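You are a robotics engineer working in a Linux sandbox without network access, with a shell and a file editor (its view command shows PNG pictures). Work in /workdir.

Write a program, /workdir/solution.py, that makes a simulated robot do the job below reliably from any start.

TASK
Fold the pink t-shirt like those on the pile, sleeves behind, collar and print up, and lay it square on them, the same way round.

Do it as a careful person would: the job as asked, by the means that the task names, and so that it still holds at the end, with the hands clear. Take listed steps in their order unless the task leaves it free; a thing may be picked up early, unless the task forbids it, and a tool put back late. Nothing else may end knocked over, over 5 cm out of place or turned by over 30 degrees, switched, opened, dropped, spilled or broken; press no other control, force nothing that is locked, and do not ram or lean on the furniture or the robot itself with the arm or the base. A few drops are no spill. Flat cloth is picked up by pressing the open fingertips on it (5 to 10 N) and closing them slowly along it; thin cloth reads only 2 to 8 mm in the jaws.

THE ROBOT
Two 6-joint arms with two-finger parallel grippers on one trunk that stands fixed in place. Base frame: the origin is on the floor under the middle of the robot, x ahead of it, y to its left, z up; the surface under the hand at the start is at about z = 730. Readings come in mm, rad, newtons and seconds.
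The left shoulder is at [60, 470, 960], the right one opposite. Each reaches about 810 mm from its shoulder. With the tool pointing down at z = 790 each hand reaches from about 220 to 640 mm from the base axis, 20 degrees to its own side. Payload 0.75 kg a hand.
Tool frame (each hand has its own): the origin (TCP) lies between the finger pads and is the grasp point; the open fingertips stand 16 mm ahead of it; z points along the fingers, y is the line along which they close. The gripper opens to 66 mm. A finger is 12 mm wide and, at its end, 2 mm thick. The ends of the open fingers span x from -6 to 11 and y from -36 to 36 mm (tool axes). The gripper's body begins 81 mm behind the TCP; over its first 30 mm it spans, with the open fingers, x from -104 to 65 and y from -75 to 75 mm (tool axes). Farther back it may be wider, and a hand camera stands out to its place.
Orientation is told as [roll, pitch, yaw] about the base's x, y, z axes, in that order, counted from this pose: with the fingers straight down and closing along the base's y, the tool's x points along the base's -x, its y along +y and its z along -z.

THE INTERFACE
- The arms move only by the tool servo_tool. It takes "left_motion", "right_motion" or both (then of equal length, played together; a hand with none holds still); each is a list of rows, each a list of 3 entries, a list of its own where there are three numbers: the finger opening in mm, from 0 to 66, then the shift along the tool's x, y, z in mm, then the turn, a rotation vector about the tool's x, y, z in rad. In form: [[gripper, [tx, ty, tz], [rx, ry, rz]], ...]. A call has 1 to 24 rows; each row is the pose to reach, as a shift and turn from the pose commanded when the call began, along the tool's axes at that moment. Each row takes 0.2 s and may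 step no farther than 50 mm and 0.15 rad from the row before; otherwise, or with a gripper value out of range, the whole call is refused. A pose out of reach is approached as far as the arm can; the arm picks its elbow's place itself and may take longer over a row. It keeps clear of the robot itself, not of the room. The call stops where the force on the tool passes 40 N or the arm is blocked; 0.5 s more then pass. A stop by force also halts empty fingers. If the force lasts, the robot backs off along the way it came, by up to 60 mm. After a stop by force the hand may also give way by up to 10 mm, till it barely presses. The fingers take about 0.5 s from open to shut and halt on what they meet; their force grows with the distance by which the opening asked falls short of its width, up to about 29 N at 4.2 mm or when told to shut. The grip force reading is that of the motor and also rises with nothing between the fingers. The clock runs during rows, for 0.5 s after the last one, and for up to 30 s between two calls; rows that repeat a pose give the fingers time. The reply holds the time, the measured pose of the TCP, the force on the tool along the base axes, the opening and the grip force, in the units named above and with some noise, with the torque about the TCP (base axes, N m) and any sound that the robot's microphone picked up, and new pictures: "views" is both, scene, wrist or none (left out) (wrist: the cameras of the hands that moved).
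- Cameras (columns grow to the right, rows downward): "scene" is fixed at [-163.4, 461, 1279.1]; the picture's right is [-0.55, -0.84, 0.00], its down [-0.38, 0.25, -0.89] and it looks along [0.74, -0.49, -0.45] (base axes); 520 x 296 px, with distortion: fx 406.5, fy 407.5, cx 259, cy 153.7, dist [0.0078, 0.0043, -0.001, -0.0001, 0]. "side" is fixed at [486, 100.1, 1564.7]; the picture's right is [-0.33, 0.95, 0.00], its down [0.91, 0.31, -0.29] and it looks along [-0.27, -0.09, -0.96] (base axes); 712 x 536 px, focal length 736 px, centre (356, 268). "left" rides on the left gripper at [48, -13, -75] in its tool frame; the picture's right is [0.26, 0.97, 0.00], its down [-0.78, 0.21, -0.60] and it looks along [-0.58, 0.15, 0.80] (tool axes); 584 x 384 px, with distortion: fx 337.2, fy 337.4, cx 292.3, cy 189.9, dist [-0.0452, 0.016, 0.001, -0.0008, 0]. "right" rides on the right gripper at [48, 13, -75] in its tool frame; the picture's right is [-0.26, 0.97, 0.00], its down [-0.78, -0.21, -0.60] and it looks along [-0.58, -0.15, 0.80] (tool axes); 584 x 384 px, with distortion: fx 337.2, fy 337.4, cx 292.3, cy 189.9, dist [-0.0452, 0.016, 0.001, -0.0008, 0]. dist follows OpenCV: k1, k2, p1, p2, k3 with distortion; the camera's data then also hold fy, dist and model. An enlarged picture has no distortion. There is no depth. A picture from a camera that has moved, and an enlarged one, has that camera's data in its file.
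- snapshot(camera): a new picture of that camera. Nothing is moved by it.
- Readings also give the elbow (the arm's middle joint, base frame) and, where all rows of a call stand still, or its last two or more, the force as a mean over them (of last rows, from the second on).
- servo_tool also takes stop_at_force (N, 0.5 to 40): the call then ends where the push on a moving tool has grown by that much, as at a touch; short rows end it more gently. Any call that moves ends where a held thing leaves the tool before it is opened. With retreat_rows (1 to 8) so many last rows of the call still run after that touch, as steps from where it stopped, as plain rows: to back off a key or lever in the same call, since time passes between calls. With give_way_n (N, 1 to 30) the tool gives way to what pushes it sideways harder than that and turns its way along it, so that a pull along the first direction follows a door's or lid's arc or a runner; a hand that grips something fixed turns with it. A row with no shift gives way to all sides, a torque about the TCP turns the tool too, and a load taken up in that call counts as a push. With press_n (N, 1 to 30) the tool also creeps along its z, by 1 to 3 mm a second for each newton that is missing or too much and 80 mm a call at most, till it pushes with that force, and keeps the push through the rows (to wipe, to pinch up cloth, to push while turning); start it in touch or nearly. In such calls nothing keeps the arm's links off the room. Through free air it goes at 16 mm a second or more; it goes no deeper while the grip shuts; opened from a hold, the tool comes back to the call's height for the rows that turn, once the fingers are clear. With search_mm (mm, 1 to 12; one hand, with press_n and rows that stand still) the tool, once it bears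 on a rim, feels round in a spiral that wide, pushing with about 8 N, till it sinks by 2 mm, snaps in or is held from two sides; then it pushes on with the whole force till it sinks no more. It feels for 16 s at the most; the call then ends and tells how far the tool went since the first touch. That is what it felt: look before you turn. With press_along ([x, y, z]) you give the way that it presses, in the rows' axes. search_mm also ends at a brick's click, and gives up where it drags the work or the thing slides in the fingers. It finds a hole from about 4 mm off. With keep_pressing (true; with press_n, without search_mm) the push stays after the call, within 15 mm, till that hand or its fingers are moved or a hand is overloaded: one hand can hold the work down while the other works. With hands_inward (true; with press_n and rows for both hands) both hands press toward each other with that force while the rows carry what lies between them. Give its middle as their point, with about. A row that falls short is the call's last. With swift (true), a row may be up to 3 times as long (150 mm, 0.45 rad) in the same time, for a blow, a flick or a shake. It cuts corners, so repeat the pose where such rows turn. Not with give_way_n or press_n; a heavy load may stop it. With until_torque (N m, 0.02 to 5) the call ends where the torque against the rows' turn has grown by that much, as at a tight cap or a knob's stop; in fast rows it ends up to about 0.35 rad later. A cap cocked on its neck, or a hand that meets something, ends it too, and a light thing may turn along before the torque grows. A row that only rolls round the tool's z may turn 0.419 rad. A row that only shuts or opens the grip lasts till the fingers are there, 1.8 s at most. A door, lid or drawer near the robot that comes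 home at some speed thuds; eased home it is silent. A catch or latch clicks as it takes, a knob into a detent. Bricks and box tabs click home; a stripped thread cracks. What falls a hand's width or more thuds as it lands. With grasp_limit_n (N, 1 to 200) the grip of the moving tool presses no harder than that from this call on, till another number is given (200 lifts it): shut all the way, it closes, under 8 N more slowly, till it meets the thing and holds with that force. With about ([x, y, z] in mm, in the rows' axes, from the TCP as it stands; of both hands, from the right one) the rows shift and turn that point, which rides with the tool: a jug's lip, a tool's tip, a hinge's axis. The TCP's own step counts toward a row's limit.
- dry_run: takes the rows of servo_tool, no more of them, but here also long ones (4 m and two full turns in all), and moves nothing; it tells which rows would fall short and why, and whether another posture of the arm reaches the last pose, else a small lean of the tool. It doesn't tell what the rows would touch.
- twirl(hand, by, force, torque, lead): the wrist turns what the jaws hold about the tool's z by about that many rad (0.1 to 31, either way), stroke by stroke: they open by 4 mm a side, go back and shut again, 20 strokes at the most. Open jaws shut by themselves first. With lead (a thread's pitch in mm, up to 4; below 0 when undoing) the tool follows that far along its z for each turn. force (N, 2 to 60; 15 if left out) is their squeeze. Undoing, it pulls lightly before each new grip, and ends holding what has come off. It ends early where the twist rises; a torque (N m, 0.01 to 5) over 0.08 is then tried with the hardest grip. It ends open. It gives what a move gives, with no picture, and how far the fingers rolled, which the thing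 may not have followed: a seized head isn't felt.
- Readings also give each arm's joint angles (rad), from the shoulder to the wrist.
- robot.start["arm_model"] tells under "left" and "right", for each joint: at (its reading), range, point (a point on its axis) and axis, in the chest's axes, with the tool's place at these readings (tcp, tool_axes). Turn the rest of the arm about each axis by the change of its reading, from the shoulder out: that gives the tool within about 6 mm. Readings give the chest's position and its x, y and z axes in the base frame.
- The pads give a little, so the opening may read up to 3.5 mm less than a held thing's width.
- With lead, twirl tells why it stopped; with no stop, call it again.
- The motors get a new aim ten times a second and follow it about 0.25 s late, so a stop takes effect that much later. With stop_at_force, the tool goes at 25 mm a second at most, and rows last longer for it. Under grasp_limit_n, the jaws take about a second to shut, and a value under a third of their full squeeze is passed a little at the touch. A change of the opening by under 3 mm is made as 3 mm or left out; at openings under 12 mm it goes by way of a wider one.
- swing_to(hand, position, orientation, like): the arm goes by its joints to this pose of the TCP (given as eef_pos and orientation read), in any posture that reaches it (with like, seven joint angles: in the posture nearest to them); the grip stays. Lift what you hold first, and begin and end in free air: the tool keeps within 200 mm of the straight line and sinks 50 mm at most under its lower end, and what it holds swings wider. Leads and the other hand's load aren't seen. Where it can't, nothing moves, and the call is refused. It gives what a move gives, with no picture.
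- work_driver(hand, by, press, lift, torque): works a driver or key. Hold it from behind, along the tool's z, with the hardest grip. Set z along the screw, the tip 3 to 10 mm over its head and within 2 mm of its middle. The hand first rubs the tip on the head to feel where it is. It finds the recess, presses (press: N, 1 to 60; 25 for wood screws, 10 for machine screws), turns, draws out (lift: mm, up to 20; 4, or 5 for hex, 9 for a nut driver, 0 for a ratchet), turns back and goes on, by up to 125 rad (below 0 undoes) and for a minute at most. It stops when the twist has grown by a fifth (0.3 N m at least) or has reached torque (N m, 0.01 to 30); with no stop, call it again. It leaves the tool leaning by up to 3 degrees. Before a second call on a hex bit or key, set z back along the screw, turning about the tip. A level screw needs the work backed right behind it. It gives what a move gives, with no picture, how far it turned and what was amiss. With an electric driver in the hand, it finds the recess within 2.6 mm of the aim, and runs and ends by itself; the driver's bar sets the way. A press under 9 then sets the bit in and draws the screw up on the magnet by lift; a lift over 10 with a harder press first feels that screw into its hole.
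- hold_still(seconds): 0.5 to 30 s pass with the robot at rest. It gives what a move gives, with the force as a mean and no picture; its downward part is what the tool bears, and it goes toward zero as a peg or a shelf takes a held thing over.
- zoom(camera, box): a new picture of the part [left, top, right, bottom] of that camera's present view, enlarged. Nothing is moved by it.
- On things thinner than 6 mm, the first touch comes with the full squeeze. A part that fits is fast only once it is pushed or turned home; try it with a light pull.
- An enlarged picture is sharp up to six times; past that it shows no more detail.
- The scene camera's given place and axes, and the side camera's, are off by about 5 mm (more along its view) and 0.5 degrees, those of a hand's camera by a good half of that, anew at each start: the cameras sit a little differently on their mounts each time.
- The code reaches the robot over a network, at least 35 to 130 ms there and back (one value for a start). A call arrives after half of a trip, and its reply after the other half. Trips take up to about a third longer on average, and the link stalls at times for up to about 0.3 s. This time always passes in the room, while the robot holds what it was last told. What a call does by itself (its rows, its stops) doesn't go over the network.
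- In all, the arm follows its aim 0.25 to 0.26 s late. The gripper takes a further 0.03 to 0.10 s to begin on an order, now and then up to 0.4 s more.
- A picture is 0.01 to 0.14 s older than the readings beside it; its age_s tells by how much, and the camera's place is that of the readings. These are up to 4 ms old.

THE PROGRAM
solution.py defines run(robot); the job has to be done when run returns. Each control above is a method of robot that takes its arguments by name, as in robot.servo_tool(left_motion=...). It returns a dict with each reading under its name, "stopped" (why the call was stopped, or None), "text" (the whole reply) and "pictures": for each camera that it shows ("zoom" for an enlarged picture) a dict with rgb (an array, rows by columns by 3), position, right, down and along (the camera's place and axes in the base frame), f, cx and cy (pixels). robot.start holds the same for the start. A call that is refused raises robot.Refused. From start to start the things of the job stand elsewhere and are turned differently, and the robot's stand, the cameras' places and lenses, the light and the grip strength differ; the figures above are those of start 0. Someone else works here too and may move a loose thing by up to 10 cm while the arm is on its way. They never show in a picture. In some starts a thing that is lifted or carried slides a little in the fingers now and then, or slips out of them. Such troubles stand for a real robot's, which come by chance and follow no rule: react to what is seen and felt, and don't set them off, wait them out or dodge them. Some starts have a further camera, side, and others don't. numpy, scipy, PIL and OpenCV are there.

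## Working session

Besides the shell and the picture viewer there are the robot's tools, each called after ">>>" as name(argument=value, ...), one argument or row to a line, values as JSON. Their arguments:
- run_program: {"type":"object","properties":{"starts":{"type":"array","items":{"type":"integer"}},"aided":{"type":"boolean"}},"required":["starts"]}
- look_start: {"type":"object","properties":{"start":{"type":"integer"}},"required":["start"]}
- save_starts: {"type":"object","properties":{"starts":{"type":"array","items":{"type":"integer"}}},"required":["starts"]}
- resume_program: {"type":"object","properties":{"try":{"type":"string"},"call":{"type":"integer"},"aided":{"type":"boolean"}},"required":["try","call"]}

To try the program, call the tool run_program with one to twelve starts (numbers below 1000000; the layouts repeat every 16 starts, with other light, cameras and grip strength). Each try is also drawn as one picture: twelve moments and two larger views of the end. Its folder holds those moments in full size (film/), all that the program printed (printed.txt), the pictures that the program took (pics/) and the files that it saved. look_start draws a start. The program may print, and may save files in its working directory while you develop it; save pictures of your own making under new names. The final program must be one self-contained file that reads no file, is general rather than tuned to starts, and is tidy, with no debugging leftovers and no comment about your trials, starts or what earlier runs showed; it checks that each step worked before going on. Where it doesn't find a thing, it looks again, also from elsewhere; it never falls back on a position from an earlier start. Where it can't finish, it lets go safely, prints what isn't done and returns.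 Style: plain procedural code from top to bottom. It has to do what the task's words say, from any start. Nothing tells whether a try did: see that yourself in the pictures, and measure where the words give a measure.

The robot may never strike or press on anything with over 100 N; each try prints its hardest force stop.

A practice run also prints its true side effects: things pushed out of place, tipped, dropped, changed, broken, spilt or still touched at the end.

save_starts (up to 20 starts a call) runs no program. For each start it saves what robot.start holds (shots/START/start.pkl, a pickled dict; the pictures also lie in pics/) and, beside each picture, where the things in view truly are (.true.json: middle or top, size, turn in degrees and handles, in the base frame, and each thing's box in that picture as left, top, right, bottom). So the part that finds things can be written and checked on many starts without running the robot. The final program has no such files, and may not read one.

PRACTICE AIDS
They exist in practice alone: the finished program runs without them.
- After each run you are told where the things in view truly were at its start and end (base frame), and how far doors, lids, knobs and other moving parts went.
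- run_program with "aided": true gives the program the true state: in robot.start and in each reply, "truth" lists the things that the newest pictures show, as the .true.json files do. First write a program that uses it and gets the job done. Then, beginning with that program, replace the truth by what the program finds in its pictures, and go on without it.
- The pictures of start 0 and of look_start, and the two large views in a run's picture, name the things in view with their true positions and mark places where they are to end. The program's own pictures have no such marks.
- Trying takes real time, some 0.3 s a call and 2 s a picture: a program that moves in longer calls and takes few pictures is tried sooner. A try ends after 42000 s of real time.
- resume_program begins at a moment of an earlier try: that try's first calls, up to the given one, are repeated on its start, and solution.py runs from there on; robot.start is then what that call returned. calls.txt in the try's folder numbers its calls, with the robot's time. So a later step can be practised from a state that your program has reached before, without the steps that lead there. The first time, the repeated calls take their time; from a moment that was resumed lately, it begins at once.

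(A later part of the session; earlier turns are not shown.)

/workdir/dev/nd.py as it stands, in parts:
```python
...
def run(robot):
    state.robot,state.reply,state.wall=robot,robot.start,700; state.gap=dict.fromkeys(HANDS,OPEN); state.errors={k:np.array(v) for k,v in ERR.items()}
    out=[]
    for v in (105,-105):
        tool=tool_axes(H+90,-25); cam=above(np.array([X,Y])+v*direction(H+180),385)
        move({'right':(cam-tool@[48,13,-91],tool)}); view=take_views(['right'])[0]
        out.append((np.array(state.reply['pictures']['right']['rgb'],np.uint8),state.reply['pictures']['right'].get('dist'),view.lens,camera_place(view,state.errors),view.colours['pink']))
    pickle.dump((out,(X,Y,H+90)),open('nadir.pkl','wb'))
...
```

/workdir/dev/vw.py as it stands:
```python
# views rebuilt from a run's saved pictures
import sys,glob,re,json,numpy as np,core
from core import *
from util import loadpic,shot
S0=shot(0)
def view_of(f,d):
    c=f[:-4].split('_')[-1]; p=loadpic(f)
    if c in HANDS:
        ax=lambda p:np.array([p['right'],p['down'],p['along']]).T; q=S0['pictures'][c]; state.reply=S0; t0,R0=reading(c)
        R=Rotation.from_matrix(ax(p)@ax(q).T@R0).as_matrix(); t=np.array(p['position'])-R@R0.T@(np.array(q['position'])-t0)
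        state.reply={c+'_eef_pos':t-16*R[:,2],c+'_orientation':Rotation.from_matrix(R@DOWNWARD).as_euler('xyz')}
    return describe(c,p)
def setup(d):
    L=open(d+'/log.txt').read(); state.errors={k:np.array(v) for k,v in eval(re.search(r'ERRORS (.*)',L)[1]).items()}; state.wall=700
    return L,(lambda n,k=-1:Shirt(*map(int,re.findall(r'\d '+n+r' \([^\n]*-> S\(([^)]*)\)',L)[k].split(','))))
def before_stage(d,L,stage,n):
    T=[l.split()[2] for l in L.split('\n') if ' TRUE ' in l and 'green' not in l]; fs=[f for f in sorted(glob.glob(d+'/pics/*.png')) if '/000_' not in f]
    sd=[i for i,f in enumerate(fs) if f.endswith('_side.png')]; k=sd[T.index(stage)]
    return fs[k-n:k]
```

>>> run_program(
  starts=[178,179,180,181,182,183,184,185,186,187,188,189],
)

```text
start 178: the program ran to its end; ended at 202 s after 152 calls; force stops 0; side effects: none; picture: runs/090_start178/film.png
truly, at the start (base frame, mm): stencilled pink t-shirt middle [446.0, -35.0, 732.0], its own corners (two of the hem, then the upper outer ends) [[213.0, 130.0, 732.0], [216.0, -203.0, 732.0], [563.0, -286.0, 733.0], [559.0, 218.0, 733.0]], the middle of its top edge [649.0, -33.0, 732.0], 100% lying open; folded green t-shirt middle [422.0, -545.0, 761.0], turned -60.0 degrees; folded yellow t-shirt middle [428.0, -540.0, 740.0], turned -62.0 degrees
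truly, at the end (base frame, mm): stencilled pink t-shirt middle [424.0, -540.0, 786.0], its own corners (two of the hem, then the upper outer ends) [[483.0, -463.0, 776.0], [523.0, -578.0, 779.0], [476.0, -481.0, 787.0], [452.0, -512.0, 777.0]], the middle of its top edge [533.0, -495.0, 773.0], 28% lying open; folded green t-shirt middle [438.0, -530.0, 761.0], turned -64.0 degrees; folded yellow t-shirt middle [443.0, -529.0, 740.0], turned -64.0 degrees

start 179: the program ran to its end; ended at 184 s after 151 calls; force stops 0; side effects: none; picture: runs/090_start179/film.png
truly, at the start (base frame, mm): stencilled pink t-shirt middle [424.0, 12.0, 732.0], its own corners (two of the hem, then the upper outer ends) [[192.0, 177.0, 732.0], [194.0, -156.0, 732.0], [540.0, -239.0, 733.0], [537.0, 265.0, 733.0]], the middle of its top edge [627.0, 13.0, 732.0], 100% lying open; folded green t-shirt middle [439.0, -445.0, 761.0], turned -109.0 degrees; folded yellow t-shirt middle [449.0, -443.0, 740.0], turned -112.0 degrees
truly, at the end (base frame, mm): stencilled pink t-shirt middle [429.0, -440.0, 789.0], its own corners (two of the hem, then the upper outer ends) [[523.0, -411.0, 773.0], [488.0, -497.0, 777.0], [488.0, -412.0, 797.0], [475.0, -459.0, 784.0]], the middle of its top edge [534.0, -475.0, 773.0], 25% lying open; folded green t-shirt middle [442.0, -444.0, 761.0], turned -105.0 degrees; folded yellow t-shirt middle [451.0, -445.0, 740.0], turned -107.0 degrees

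start 180: the program ran to its end; ended at 181 s after 151 calls; force stops 0; side effects: none; picture: runs/090_start180/film.png
truly, at the start (base frame, mm): stencilled pink t-shirt middle [428.0, 103.0, 732.0], its own corners (two of the hem, then the upper outer ends) [[196.0, 269.0, 732.0], [197.0, -64.0, 732.0], [544.0, -149.0, 733.0], [542.0, 356.0, 733.0]], the middle of its top edge [631.0, 104.0, 732.0], 100% lying open; folded green t-shirt middle [378.0, -385.0, 761.0], turned -91.0 degrees; folded yellow t-shirt middle [388.0, -383.0, 740.0], turned -93.0 degrees
truly, at the end (base frame, mm): stencilled pink t-shirt middle [367.0, -390.0, 788.0], its own corners (two of the hem, then the upper outer ends) [[424.0, -384.0, 773.0], [430.0, -468.0, 775.0], [432.0, -359.0, 796.0], [424.0, -418.0, 777.0]], the middle of its top edge [477.0, -410.0, 773.0], 27% lying open; folded green t-shirt middle [382.0, -392.0, 761.0], turned -95.0 degrees; folded yellow t-shirt middle [392.0, -394.0, 740.0], turned -98.0 degrees; shut orange tin middle [308.0, -658.0, 740.0], turned -110.0 degrees

start 181: the program ran to its end; ended at 200 s after 170 calls; force stops 0; side effects: none; picture: runs/090_start181/film.png
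truly, at the start (base frame, mm): stencilled pink t-shirt middle [497.0, -88.0, 732.0], its own corners (two of the hem, then the upper outer ends) [[298.0, 116.0, 732.0], [240.0, -212.0, 732.0], [567.0, -356.0, 733.0], [653.0, 141.0, 733.0]], the middle of its top edge [697.0, -123.0, 732.0], 100% lying open
truly, at the end (base frame, mm): stencilled pink t-shirt middle [496.0, -547.0, 788.0], its own corners (two of the hem, then the upper outer ends) [[550.0, -488.0, 778.0], [601.0, -567.0, 774.0], [519.0, -489.0, 798.0], [514.0, -497.0, 796.0]], the middle of its top edge [594.0, -503.0, 773.0], 28% lying open; folded green t-shirt middle [513.0, -545.0, 761.0], turned -68.0 degrees; folded yellow t-shirt middle [521.0, -537.0, 740.0], turned -72.0 degrees

start 182: the program ran to its end; ended at 196 s after 153 calls; force stops 0; side effects: none; picture: runs/090_start182/film.png
truly, at the start (base frame, mm): stencilled pink t-shirt middle [465.0, 115.0, 732.0], its own corners (two of the hem, then the upper outer ends) [[226.0, 271.0, 732.0], [242.0, -62.0, 732.0], [592.0, -131.0, 733.0], [568.0, 373.0, 733.0]], the middle of its top edge [668.0, 125.0, 732.0], 100% lying open; folded green t-shirt middle [398.0, -393.0, 761.0], turned -101.0 degrees; folded yellow t-shirt middle [407.0, -395.0, 740.0], turned -104.0 degrees
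truly, at the end (base frame, mm): stencilled pink t-shirt middle [387.0, -378.0, 787.0], its own corners (two of the hem, then the upper outer ends) [[475.0, -346.0, 775.0], [462.0, -432.0, 778.0], [445.0, -344.0, 785.0], [418.0, -393.0, 780.0]], the middle of its top edge [499.0, -398.0, 774.0], 27% lying open; folded green t-shirt middle [401.0, -387.0, 761.0], turned -101.0 degrees; folded yellow t-shirt middle [411.0, -389.0, 740.0], turned -104.0 degrees; shut orange tin middle [308.0, -658.0, 740.0], turned -110.0 degrees

start 183: the program ran to its end; ended at 179 s after 149 calls; force stops 0; side effects: none; picture: runs/090_start183/film.png
truly, at the start (base frame, mm): stencilled pink t-shirt middle [463.0, 129.0, 732.0], its own corners (two of the hem, then the upper outer ends) [[204.0, 248.0, 732.0], [268.0, -79.0, 732.0], [624.0, -96.0, 732.0], [527.0, 399.0, 733.0]], the middle of its top edge [662.0, 169.0, 732.0], 100% lying open; folded green t-shirt middle [440.0, -347.0, 761.0], turned -86.0 degrees; folded yellow t-shirt middle [452.0, -340.0, 740.0], turned -89.0 degrees
truly, at the end (base frame, mm): stencilled pink t-shirt middle [425.0, -343.0, 787.0], its own corners (two of the hem, then the upper outer ends) [[508.0, -304.0, 776.0], [512.0, -369.0, 775.0], [460.0, -297.0, 797.0], [477.0, -391.0, 785.0]], the middle of its top edge [538.0, -323.0, 773.0], 26% lying open; folded green t-shirt middle [443.0, -343.0, 761.0], turned -84.0 degrees; folded yellow t-shirt middle [455.0, -336.0, 740.0], turned -87.0 degrees; shut orange tin middle [308.0, -608.0, 740.0], turned -110.0 degrees; shut green tin middle [357.0, -675.0, 740.0], turned -85.0 degrees; shut purple tin middle [250.0, -670.0, 740.0], turned -78.0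 degrees

start 184: the program ran to its end; ended at 205 s after 169 calls; force stops 0; side effects: none; picture: runs/090_start184/film.png
truly, at the start (base frame, mm): stencilled pink t-shirt middle [417.0, -122.0, 732.0], its own corners (two of the hem, then the upper outer ends) [[180.0, 37.0, 732.0], [191.0, -295.0, 732.0], [540.0, -370.0, 733.0], [522.0, 134.0, 732.0]], the middle of its top edge [620.0, -115.0, 732.0], 100% lying open
truly, at the end (base frame, mm): stencilled pink t-shirt middle [429.0, -574.0, 789.0], its own corners (two of the hem, then the upper outer ends) [[508.0, -557.0, 779.0], [500.0, -590.0, 782.0], [481.0, -530.0, 794.0], [457.0, -560.0, 789.0]], the middle of its top edge [543.0, -574.0, 773.0], 27% lying open; folded green t-shirt middle [445.0, -576.0, 761.0], turned -85.0 degrees; folded yellow t-shirt middle [456.0, -568.0, 740.0], turned -87.0 degrees; door lever middle [772.0, 612.0, 1021.0], turned to -0.0 degrees (shut 0.0, open 40.0)
truly, parts that move: door lever turns from 0 (shut) to 40 (open) degrees: -0 at the start, -0 to -0 on the way, -0 at the end

start 185: the program ran to its end; ended at 185 s after 147 calls; force stops 0; side effects: none; picture: runs/090_start185/film.png
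truly, at the start (base frame, mm): stencilled pink t-shirt middle [440.0, 121.0, 732.0], its own corners (two of the hem, then the upper outer ends) [[242.0, 326.0, 732.0], [183.0, -2.0, 732.0], [508.0, -148.0, 733.0], [598.0, 349.0, 733.0]], the middle of its top edge [640.0, 85.0, 732.0], 100% lying open; folded green t-shirt middle [495.0, -423.0, 761.0], turned -115.0 degrees; folded yellow t-shirt middle [504.0, -419.0, 740.0], turned -118.0 degrees
truly, at the end (base frame, mm): stencilled pink t-shirt middle [473.0, -415.0, 786.0], its own corners (two of the hem, then the upper outer ends) [[559.0, -395.0, 778.0], [555.0, -486.0, 776.0], [538.0, -388.0, 794.0], [510.0, -452.0, 779.0]], the middle of its top edge [577.0, -445.0, 778.0], 27% lying open; folded green t-shirt middle [488.0, -419.0, 761.0], turned -100.0 degrees; folded yellow t-shirt middle [498.0, -422.0, 740.0], turned -103.0 degrees; shut orange tin middle [308.0, -658.0, 740.0], turned -110.0 degrees

start 186: the program ran to its end; ended at 174 s after 149 calls; force stops 0; side effects: none; picture: runs/090_start186/film.png
truly, at the start (base frame, mm): stencilled pink t-shirt middle [424.0, 167.0, 732.0], its own corners (two of the hem, then the upper outer ends) [[194.0, 335.0, 732.0], [191.0, 2.0, 732.0], [537.0, -86.0, 733.0], [541.0, 418.0, 733.0]], the middle of its top edge [627.0, 166.0, 732.0], 100% lying open; folded green t-shirt middle [399.0, -294.0, 761.0], turned -107.0 degrees; folded yellow t-shirt middle [408.0, -292.0, 740.0], turned -110.0 degrees
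truly, at the end (base frame, mm): stencilled pink t-shirt middle [382.0, -293.0, 789.0], its own corners (two of the hem, then the upper outer ends) [[468.0, -273.0, 776.0], [439.0, -364.0, 786.0], [444.0, -254.0, 798.0], [427.0, -336.0, 789.0]], the middle of its top edge [484.0, -311.0, 774.0], 27% lying open; folded green t-shirt middle [394.0, -295.0, 761.0], turned -100.0 degrees; folded yellow t-shirt middle [404.0, -298.0, 740.0], turned -102.0 degrees; shut orange tin middle [308.0, -608.0, 740.0], turned -110.0 degrees; shut green tin middle [357.0, -675.0, 740.0], turned -85.0 degrees; shut purple tin middle [250.0, -670.0, 740.0], turned -78.0 degrees

start 187: the program ran to its end; ended at 205 s after 166 calls; force stops 0; side effects: none; picture: runs/090_start187/film.png
truly, at the start (base frame, mm): stencilled pink t-shirt middle [464.0, -64.0, 732.0], its own corners (two of the hem, then the upper outer ends) [[233.0, 103.0, 732.0], [232.0, -230.0, 732.0], [579.0, -316.0, 733.0], [579.0, 188.0, 733.0]], the middle of its top edge [667.0, -64.0, 732.0], 100% lying open; folded green t-shirt middle [453.0, -517.0, 761.0], turned -89.0 degrees; folded yellow t-shirt middle [463.0, -514.0, 740.0], turned -92.0 degrees
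truly, at the end (base frame, mm): stencilled pink t-shirt middle [443.0, -505.0, 785.0], its own corners (two of the hem, then the upper outer ends) [[536.0, -482.0, 777.0], [522.0, -553.0, 776.0], [512.0, -470.0, 792.0], [492.0, -532.0, 778.0]], the middle of its top edge [555.0, -498.0, 773.0], 27% lying open; folded green t-shirt middle [459.0, -509.0, 761.0], turned -89.0 degrees; folded yellow t-shirt middle [467.0, -504.0, 740.0], turned -91.0 degrees

start 188: the program ran to its end; ended at 222 s after 166 calls; force stops 0; side effects: none; picture: runs/090_start188/film.png
truly, at the start (base frame, mm): stencilled pink t-shirt middle [481.0, 138.0, 732.0], its own corners (two of the hem, then the upper outer ends) [[269.0, 330.0, 732.0], [232.0, -1.0, 732.0], [567.0, -125.0, 733.0], [623.0, 377.0, 733.0]], the middle of its top edge [683.0, 116.0, 732.0], 100% lying open; folded green t-shirt middle [540.0, -391.0, 761.0], turned -115.0 degrees
truly, at the end (base frame, mm): stencilled pink t-shirt middle [548.0, -384.0, 786.0], its own corners (two of the hem, then the upper outer ends) [[621.0, -368.0, 773.0], [596.0, -431.0, 776.0], [626.0, -371.0, 786.0], [610.0, -424.0, 773.0]], the middle of its top edge [668.0, -407.0, 768.0], 29% lying open; folded green t-shirt middle [552.0, -377.0, 761.0], turned -98.0 degrees; folded yellow t-shirt middle [555.0, -381.0, 740.0], turned -97.0 degrees; shut orange tin middle [358.0, -658.0, 740.0], turned -110.0 degrees; shut green tin middle [407.0, -725.0, 740.0], turned -85.0 degrees

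start 189: the program ran to its end; ended at 199 s after 163 calls; force stops 0; side effects: none; picture: runs/090_start189/film.png
truly, at the start (base frame, mm): stencilled pink t-shirt middle [499.0, -105.0, 732.0], its own corners (two of the hem, then the upper outer ends) [[305.0, 103.0, 732.0], [239.0, -223.0, 732.0], [562.0, -375.0, 733.0], [661.0, 120.0, 733.0]], the middle of its top edge [698.0, -145.0, 732.0], 100% lying open; folded green t-shirt middle [474.0, -528.0, 761.0], turned -60.0 degrees; folded yellow t-shirt middle [480.0, -524.0, 740.0], turned -63.0 degrees
truly, at the end (base frame, mm): stencilled pink t-shirt middle [462.0, -525.0, 788.0], its own corners (two of the hem, then the upper outer ends) [[539.0, -472.0, 779.0], [534.0, -512.0, 784.0], [488.0, -463.0, 788.0], [509.0, -541.0, 788.0]], the middle of its top edge [567.0, -475.0, 773.0], 26% lying open; folded green t-shirt middle [480.0, -516.0, 761.0], turned -62.0 degrees; folded yellow t-shirt middle [487.0, -512.0, 740.0], turned -65.0 degrees
```

```bash
cd /workdir/dev; for d in ../runs/090_start*; do echo -n "${d##*start}:[$(cat $d/printed.txt)] "; done; echo; cat >> truth.txt <<'E'
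178 438 -530 -64
179 442 -444 -105
180 382 -392 -95
181 513 -545 -68
182 401 -387 -101
183 443 -343 -84
184 445 -576 -85
185 488 -419 -100
186 394 -295 -100
187 459 -509 -89
188 552 -377 -98
189 480 -516 -62
E
rm -f a.png; OMP_NUM_THREADS=1 python3 own.py 090; OMP_NUM_THREADS=1 python3 cm.py 090 | sed 's/.*| //; s/ w [0-9/]*//' | paste - - 
```

```text
178:[] 179:[] 180:[] 181:[] 182:[] 183:[] 184:[] 185:[] 186:[] 187:[] 188:[] 189:[] 
178 size 200x234 edges L +2 R +8 N -2 F +6 out  4, 6 ; own  -2° 199x232 out  3, 7 fill 0.87 
179 size 180x230 edges L -4 R -4 N -2 F +2 out  9, 7 ; own  -2° 178x228 out 10, 3 fill 0.87 
180 size 206x225 edges L+10 R +8 N +2 F -6 out 11, 6 ; own  +0° 206x225 out 11, 6 fill 0.86 
181 size 193x229 edges L +2 R +2 N +4 F -4 out  2, 3 ; own  +0° 193x229 out  2, 3 fill 0.88 
182 size 197x230 edges L +6 R +2 N +2 F -0 out  6, 6 ; own  +4° 196x228 out  7, 8 fill 0.88 
183 size 191x226 edges L +0 R +2 N +4 F -6 out  8, 8 ; own  +4° 183x231 out  3, 4 fill 0.87 
184 size 190x226 edges L -2 R +2 N -0 F -2 out  4,10 ; own  -2° 188x225 out  4, 6 fill 0.89 
185 size 198x229 edges L +4 R +6 N +6 F -6 out  3, 4 ; own  +0° 197x230 out  3, 3 fill 0.88 
186 size 198x221 edges L +6 R +2 N +2 F-10 out  9, 3 ; own  +0° 198x221 out  9, 3 fill 0.88 
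187 size 215x224 edges L+20 R +6 N +2 F -6 out 15,10 ; own  +0° 215x224 out 15,10 fill 0.82 
188 size 211x231 edges L +4 R+18 N-10 F+12 out 16,11 ; own  +0° 211x231 out 16,11 fill 0.83 
189 size 180x227 edges L -6 R -4 N +4 F -6 out  5, 6 ; own  -2° 180x225 out  7, 4 fill 0.89 
end size 197x232 edges L -2 R+10 N +6 F -2 out  4, 6	end size 180x226 edges L -6 R -2 N +2 F -6 out  5, 3
end size 209x226 edges L +4 R+16 N +4 F -6 out  9, 9	end size 192x228 edges L +8 R -4 N +2 F -2 out  3, 1
end size 191x231 edges L +2 R +0 N+10 F -8 out  3, 4	end size 186x224 edges L +0 R -4 N +2 F -6 out  7, 5
end size 187x224 edges L -2 R +0 N +2 F -6 out  4, 4	end size 200x226 edges L -2 R+14 N+16 F-18 out  4, 8
end size 199x222 edges L +6 R +4 N -4 F -4 out  6, 8	end size 204x223 edges L+12 R +2 N +2 F -8 out  8, 7
end size 202x228 edges L +8 R +4 N-14 F+14 out 13, 3	end size 178x229 edges L -6 R -6 N +8 F -8 out  4, 3
```

View /workdir/dev/a.png

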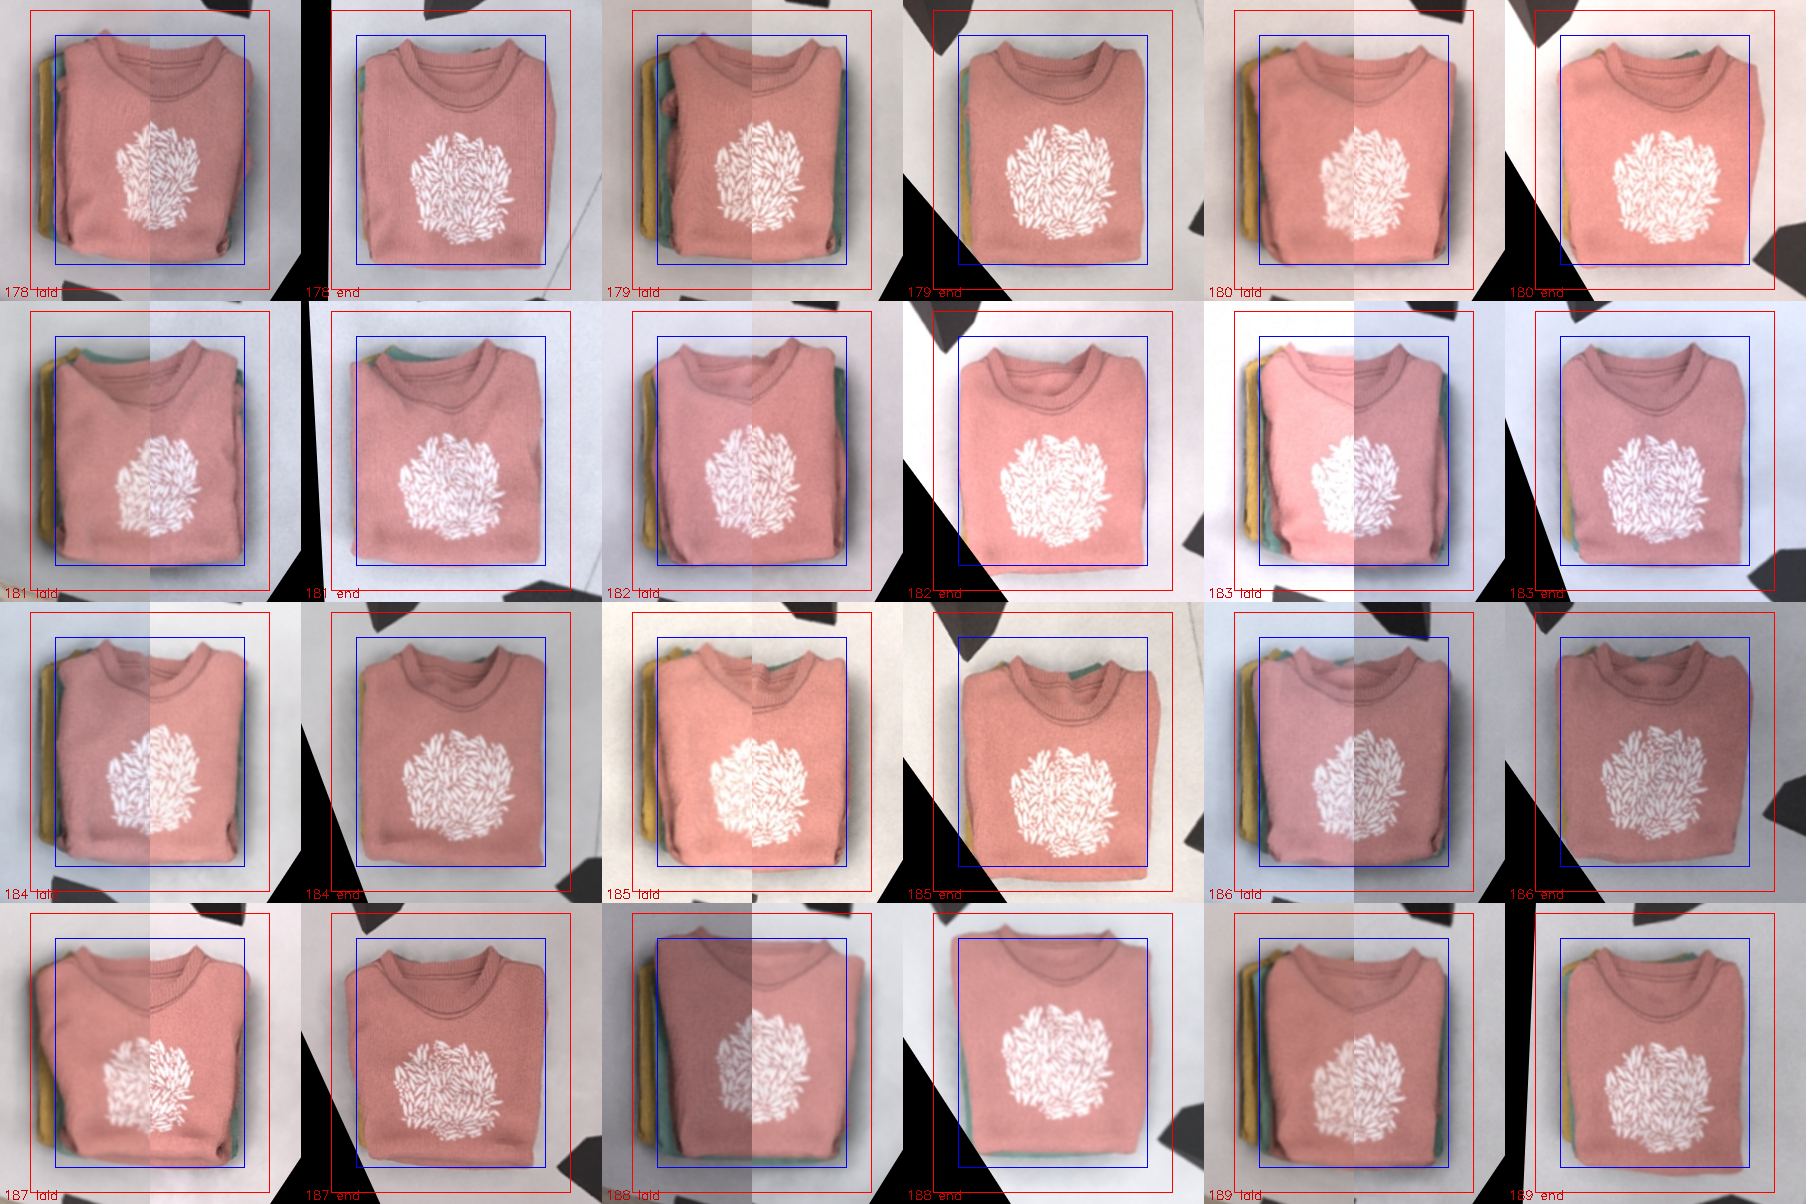

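```bash
cd /workdir/dev; sed -i 's/+v\*direction(H+180),385)/+v*direction(H+180)-45*direction(H+90),400)/' nd.py; grep -c "45\*direction" nd.py; OMP_NUM_THREADS=1 python3 nd.py 090_start187
```

```text
1
```

>>> resume_program(
  try="090_start187",
  call=166,
)

```text
start 187: the program ran to its end; ended at 210 s after 4 calls; force stops 0; side effects: none; picture: runs/091_start187/film.png
truly, at the start (base frame, mm): stencilled pink t-shirt middle [464.0, -64.0, 732.0], its own corners (two of the hem, then the upper outer ends) [[233.0, 103.0, 732.0], [232.0, -230.0, 732.0], [579.0, -316.0, 733.0], [579.0, 188.0, 733.0]], the middle of its top edge [667.0, -64.0, 732.0], 100% lying open; folded green t-shirt middle [453.0, -517.0, 761.0], turned -89.0 degrees; folded yellow t-shirt middle [463.0, -514.0, 740.0], turned -92.0 degrees
truly, at the end (base frame, mm): stencilled pink t-shirt middle [443.0, -505.0, 785.0], its own corners (two of the hem, then the upper outer ends) [[536.0, -482.0, 777.0], [522.0, -553.0, 776.0], [512.0, -470.0, 792.0], [492.0, -532.0, 778.0]], the middle of its top edge [555.0, -498.0, 773.0], 27% lying open; folded green t-shirt middle [459.0, -509.0, 761.0], turned -89.0 degrees; shut orange tin middle [358.0, -758.0, 740.0], turned -110.0 degrees; shut green tin middle [407.0, -825.0, 740.0], turned -85.0 degrees; shut purple tin middle [300.0, -820.0, 740.0], turned -78.0 degrees
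```

```bash
cd /workdir/dev; OMP_NUM_THREADS=1 python3 nd.py 090_start188
```

```text
(no output)
```

>>> resume_program(
  try="090_start188",
  call=166,
)

```text
start 188: the program ran to its end; ended at 228 s after 4 calls; force stops 0; side effects: none; picture: runs/092_start188/film.png
truly, at the start (base frame, mm): stencilled pink t-shirt middle [481.0, 138.0, 732.0], its own corners (two of the hem, then the upper outer ends) [[269.0, 330.0, 732.0], [232.0, -1.0, 732.0], [567.0, -125.0, 733.0], [623.0, 377.0, 733.0]], the middle of its top edge [683.0, 116.0, 732.0], 100% lying open; folded green t-shirt middle [540.0, -391.0, 761.0], turned -115.0 degrees
truly, at the end (base frame, mm): stencilled pink t-shirt middle [548.0, -384.0, 786.0], its own corners (two of the hem, then the upper outer ends) [[621.0, -368.0, 773.0], [596.0, -431.0, 776.0], [626.0, -371.0, 786.0], [610.0, -424.0, 773.0]], the middle of its top edge [668.0, -407.0, 768.0], 29% lying open; folded green t-shirt middle [552.0, -377.0, 761.0], turned -98.0 degrees; folded yellow t-shirt middle [555.0, -381.0, 740.0], turned -97.0 degrees; shut orange tin middle [358.0, -658.0, 740.0], turned -110.0 degrees; shut green tin middle [407.0, -725.0, 740.0], turned -85.0 degrees; shut purple tin middle [300.0, -720.0, 740.0], turned -78.0 degrees
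```

```bash
cd /workdir/dev; cp core_084.py ../solution.py; rm -f a.png; OMP_NUM_THREADS=1 python3 nm.py 091,092 | grep "join 0 0"; cmp ../solution.py ../runs/090_start189/solution.py && echo same
```

```text
187 join 0 0 0.06 W 205 L+12 R+4 out 4,10 rows 170 213
188 join 0 0 0.25 W 207 L+10 R+8 out 10,9 rows 182 214
same
```

View /workdir/dev/a.png

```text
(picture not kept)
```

```bash
cd /workdir; cmp solution.py runs/090_start189/solution.py && cmp solution.py runs/085_start166/solution.py && echo "identical to the tried file"; grep -c "pickle\|truth\|LOG(" solution.py; python3 -c "import solution; print(callable(solution.run))"
```

```text
identical to the tried file
0
True
```

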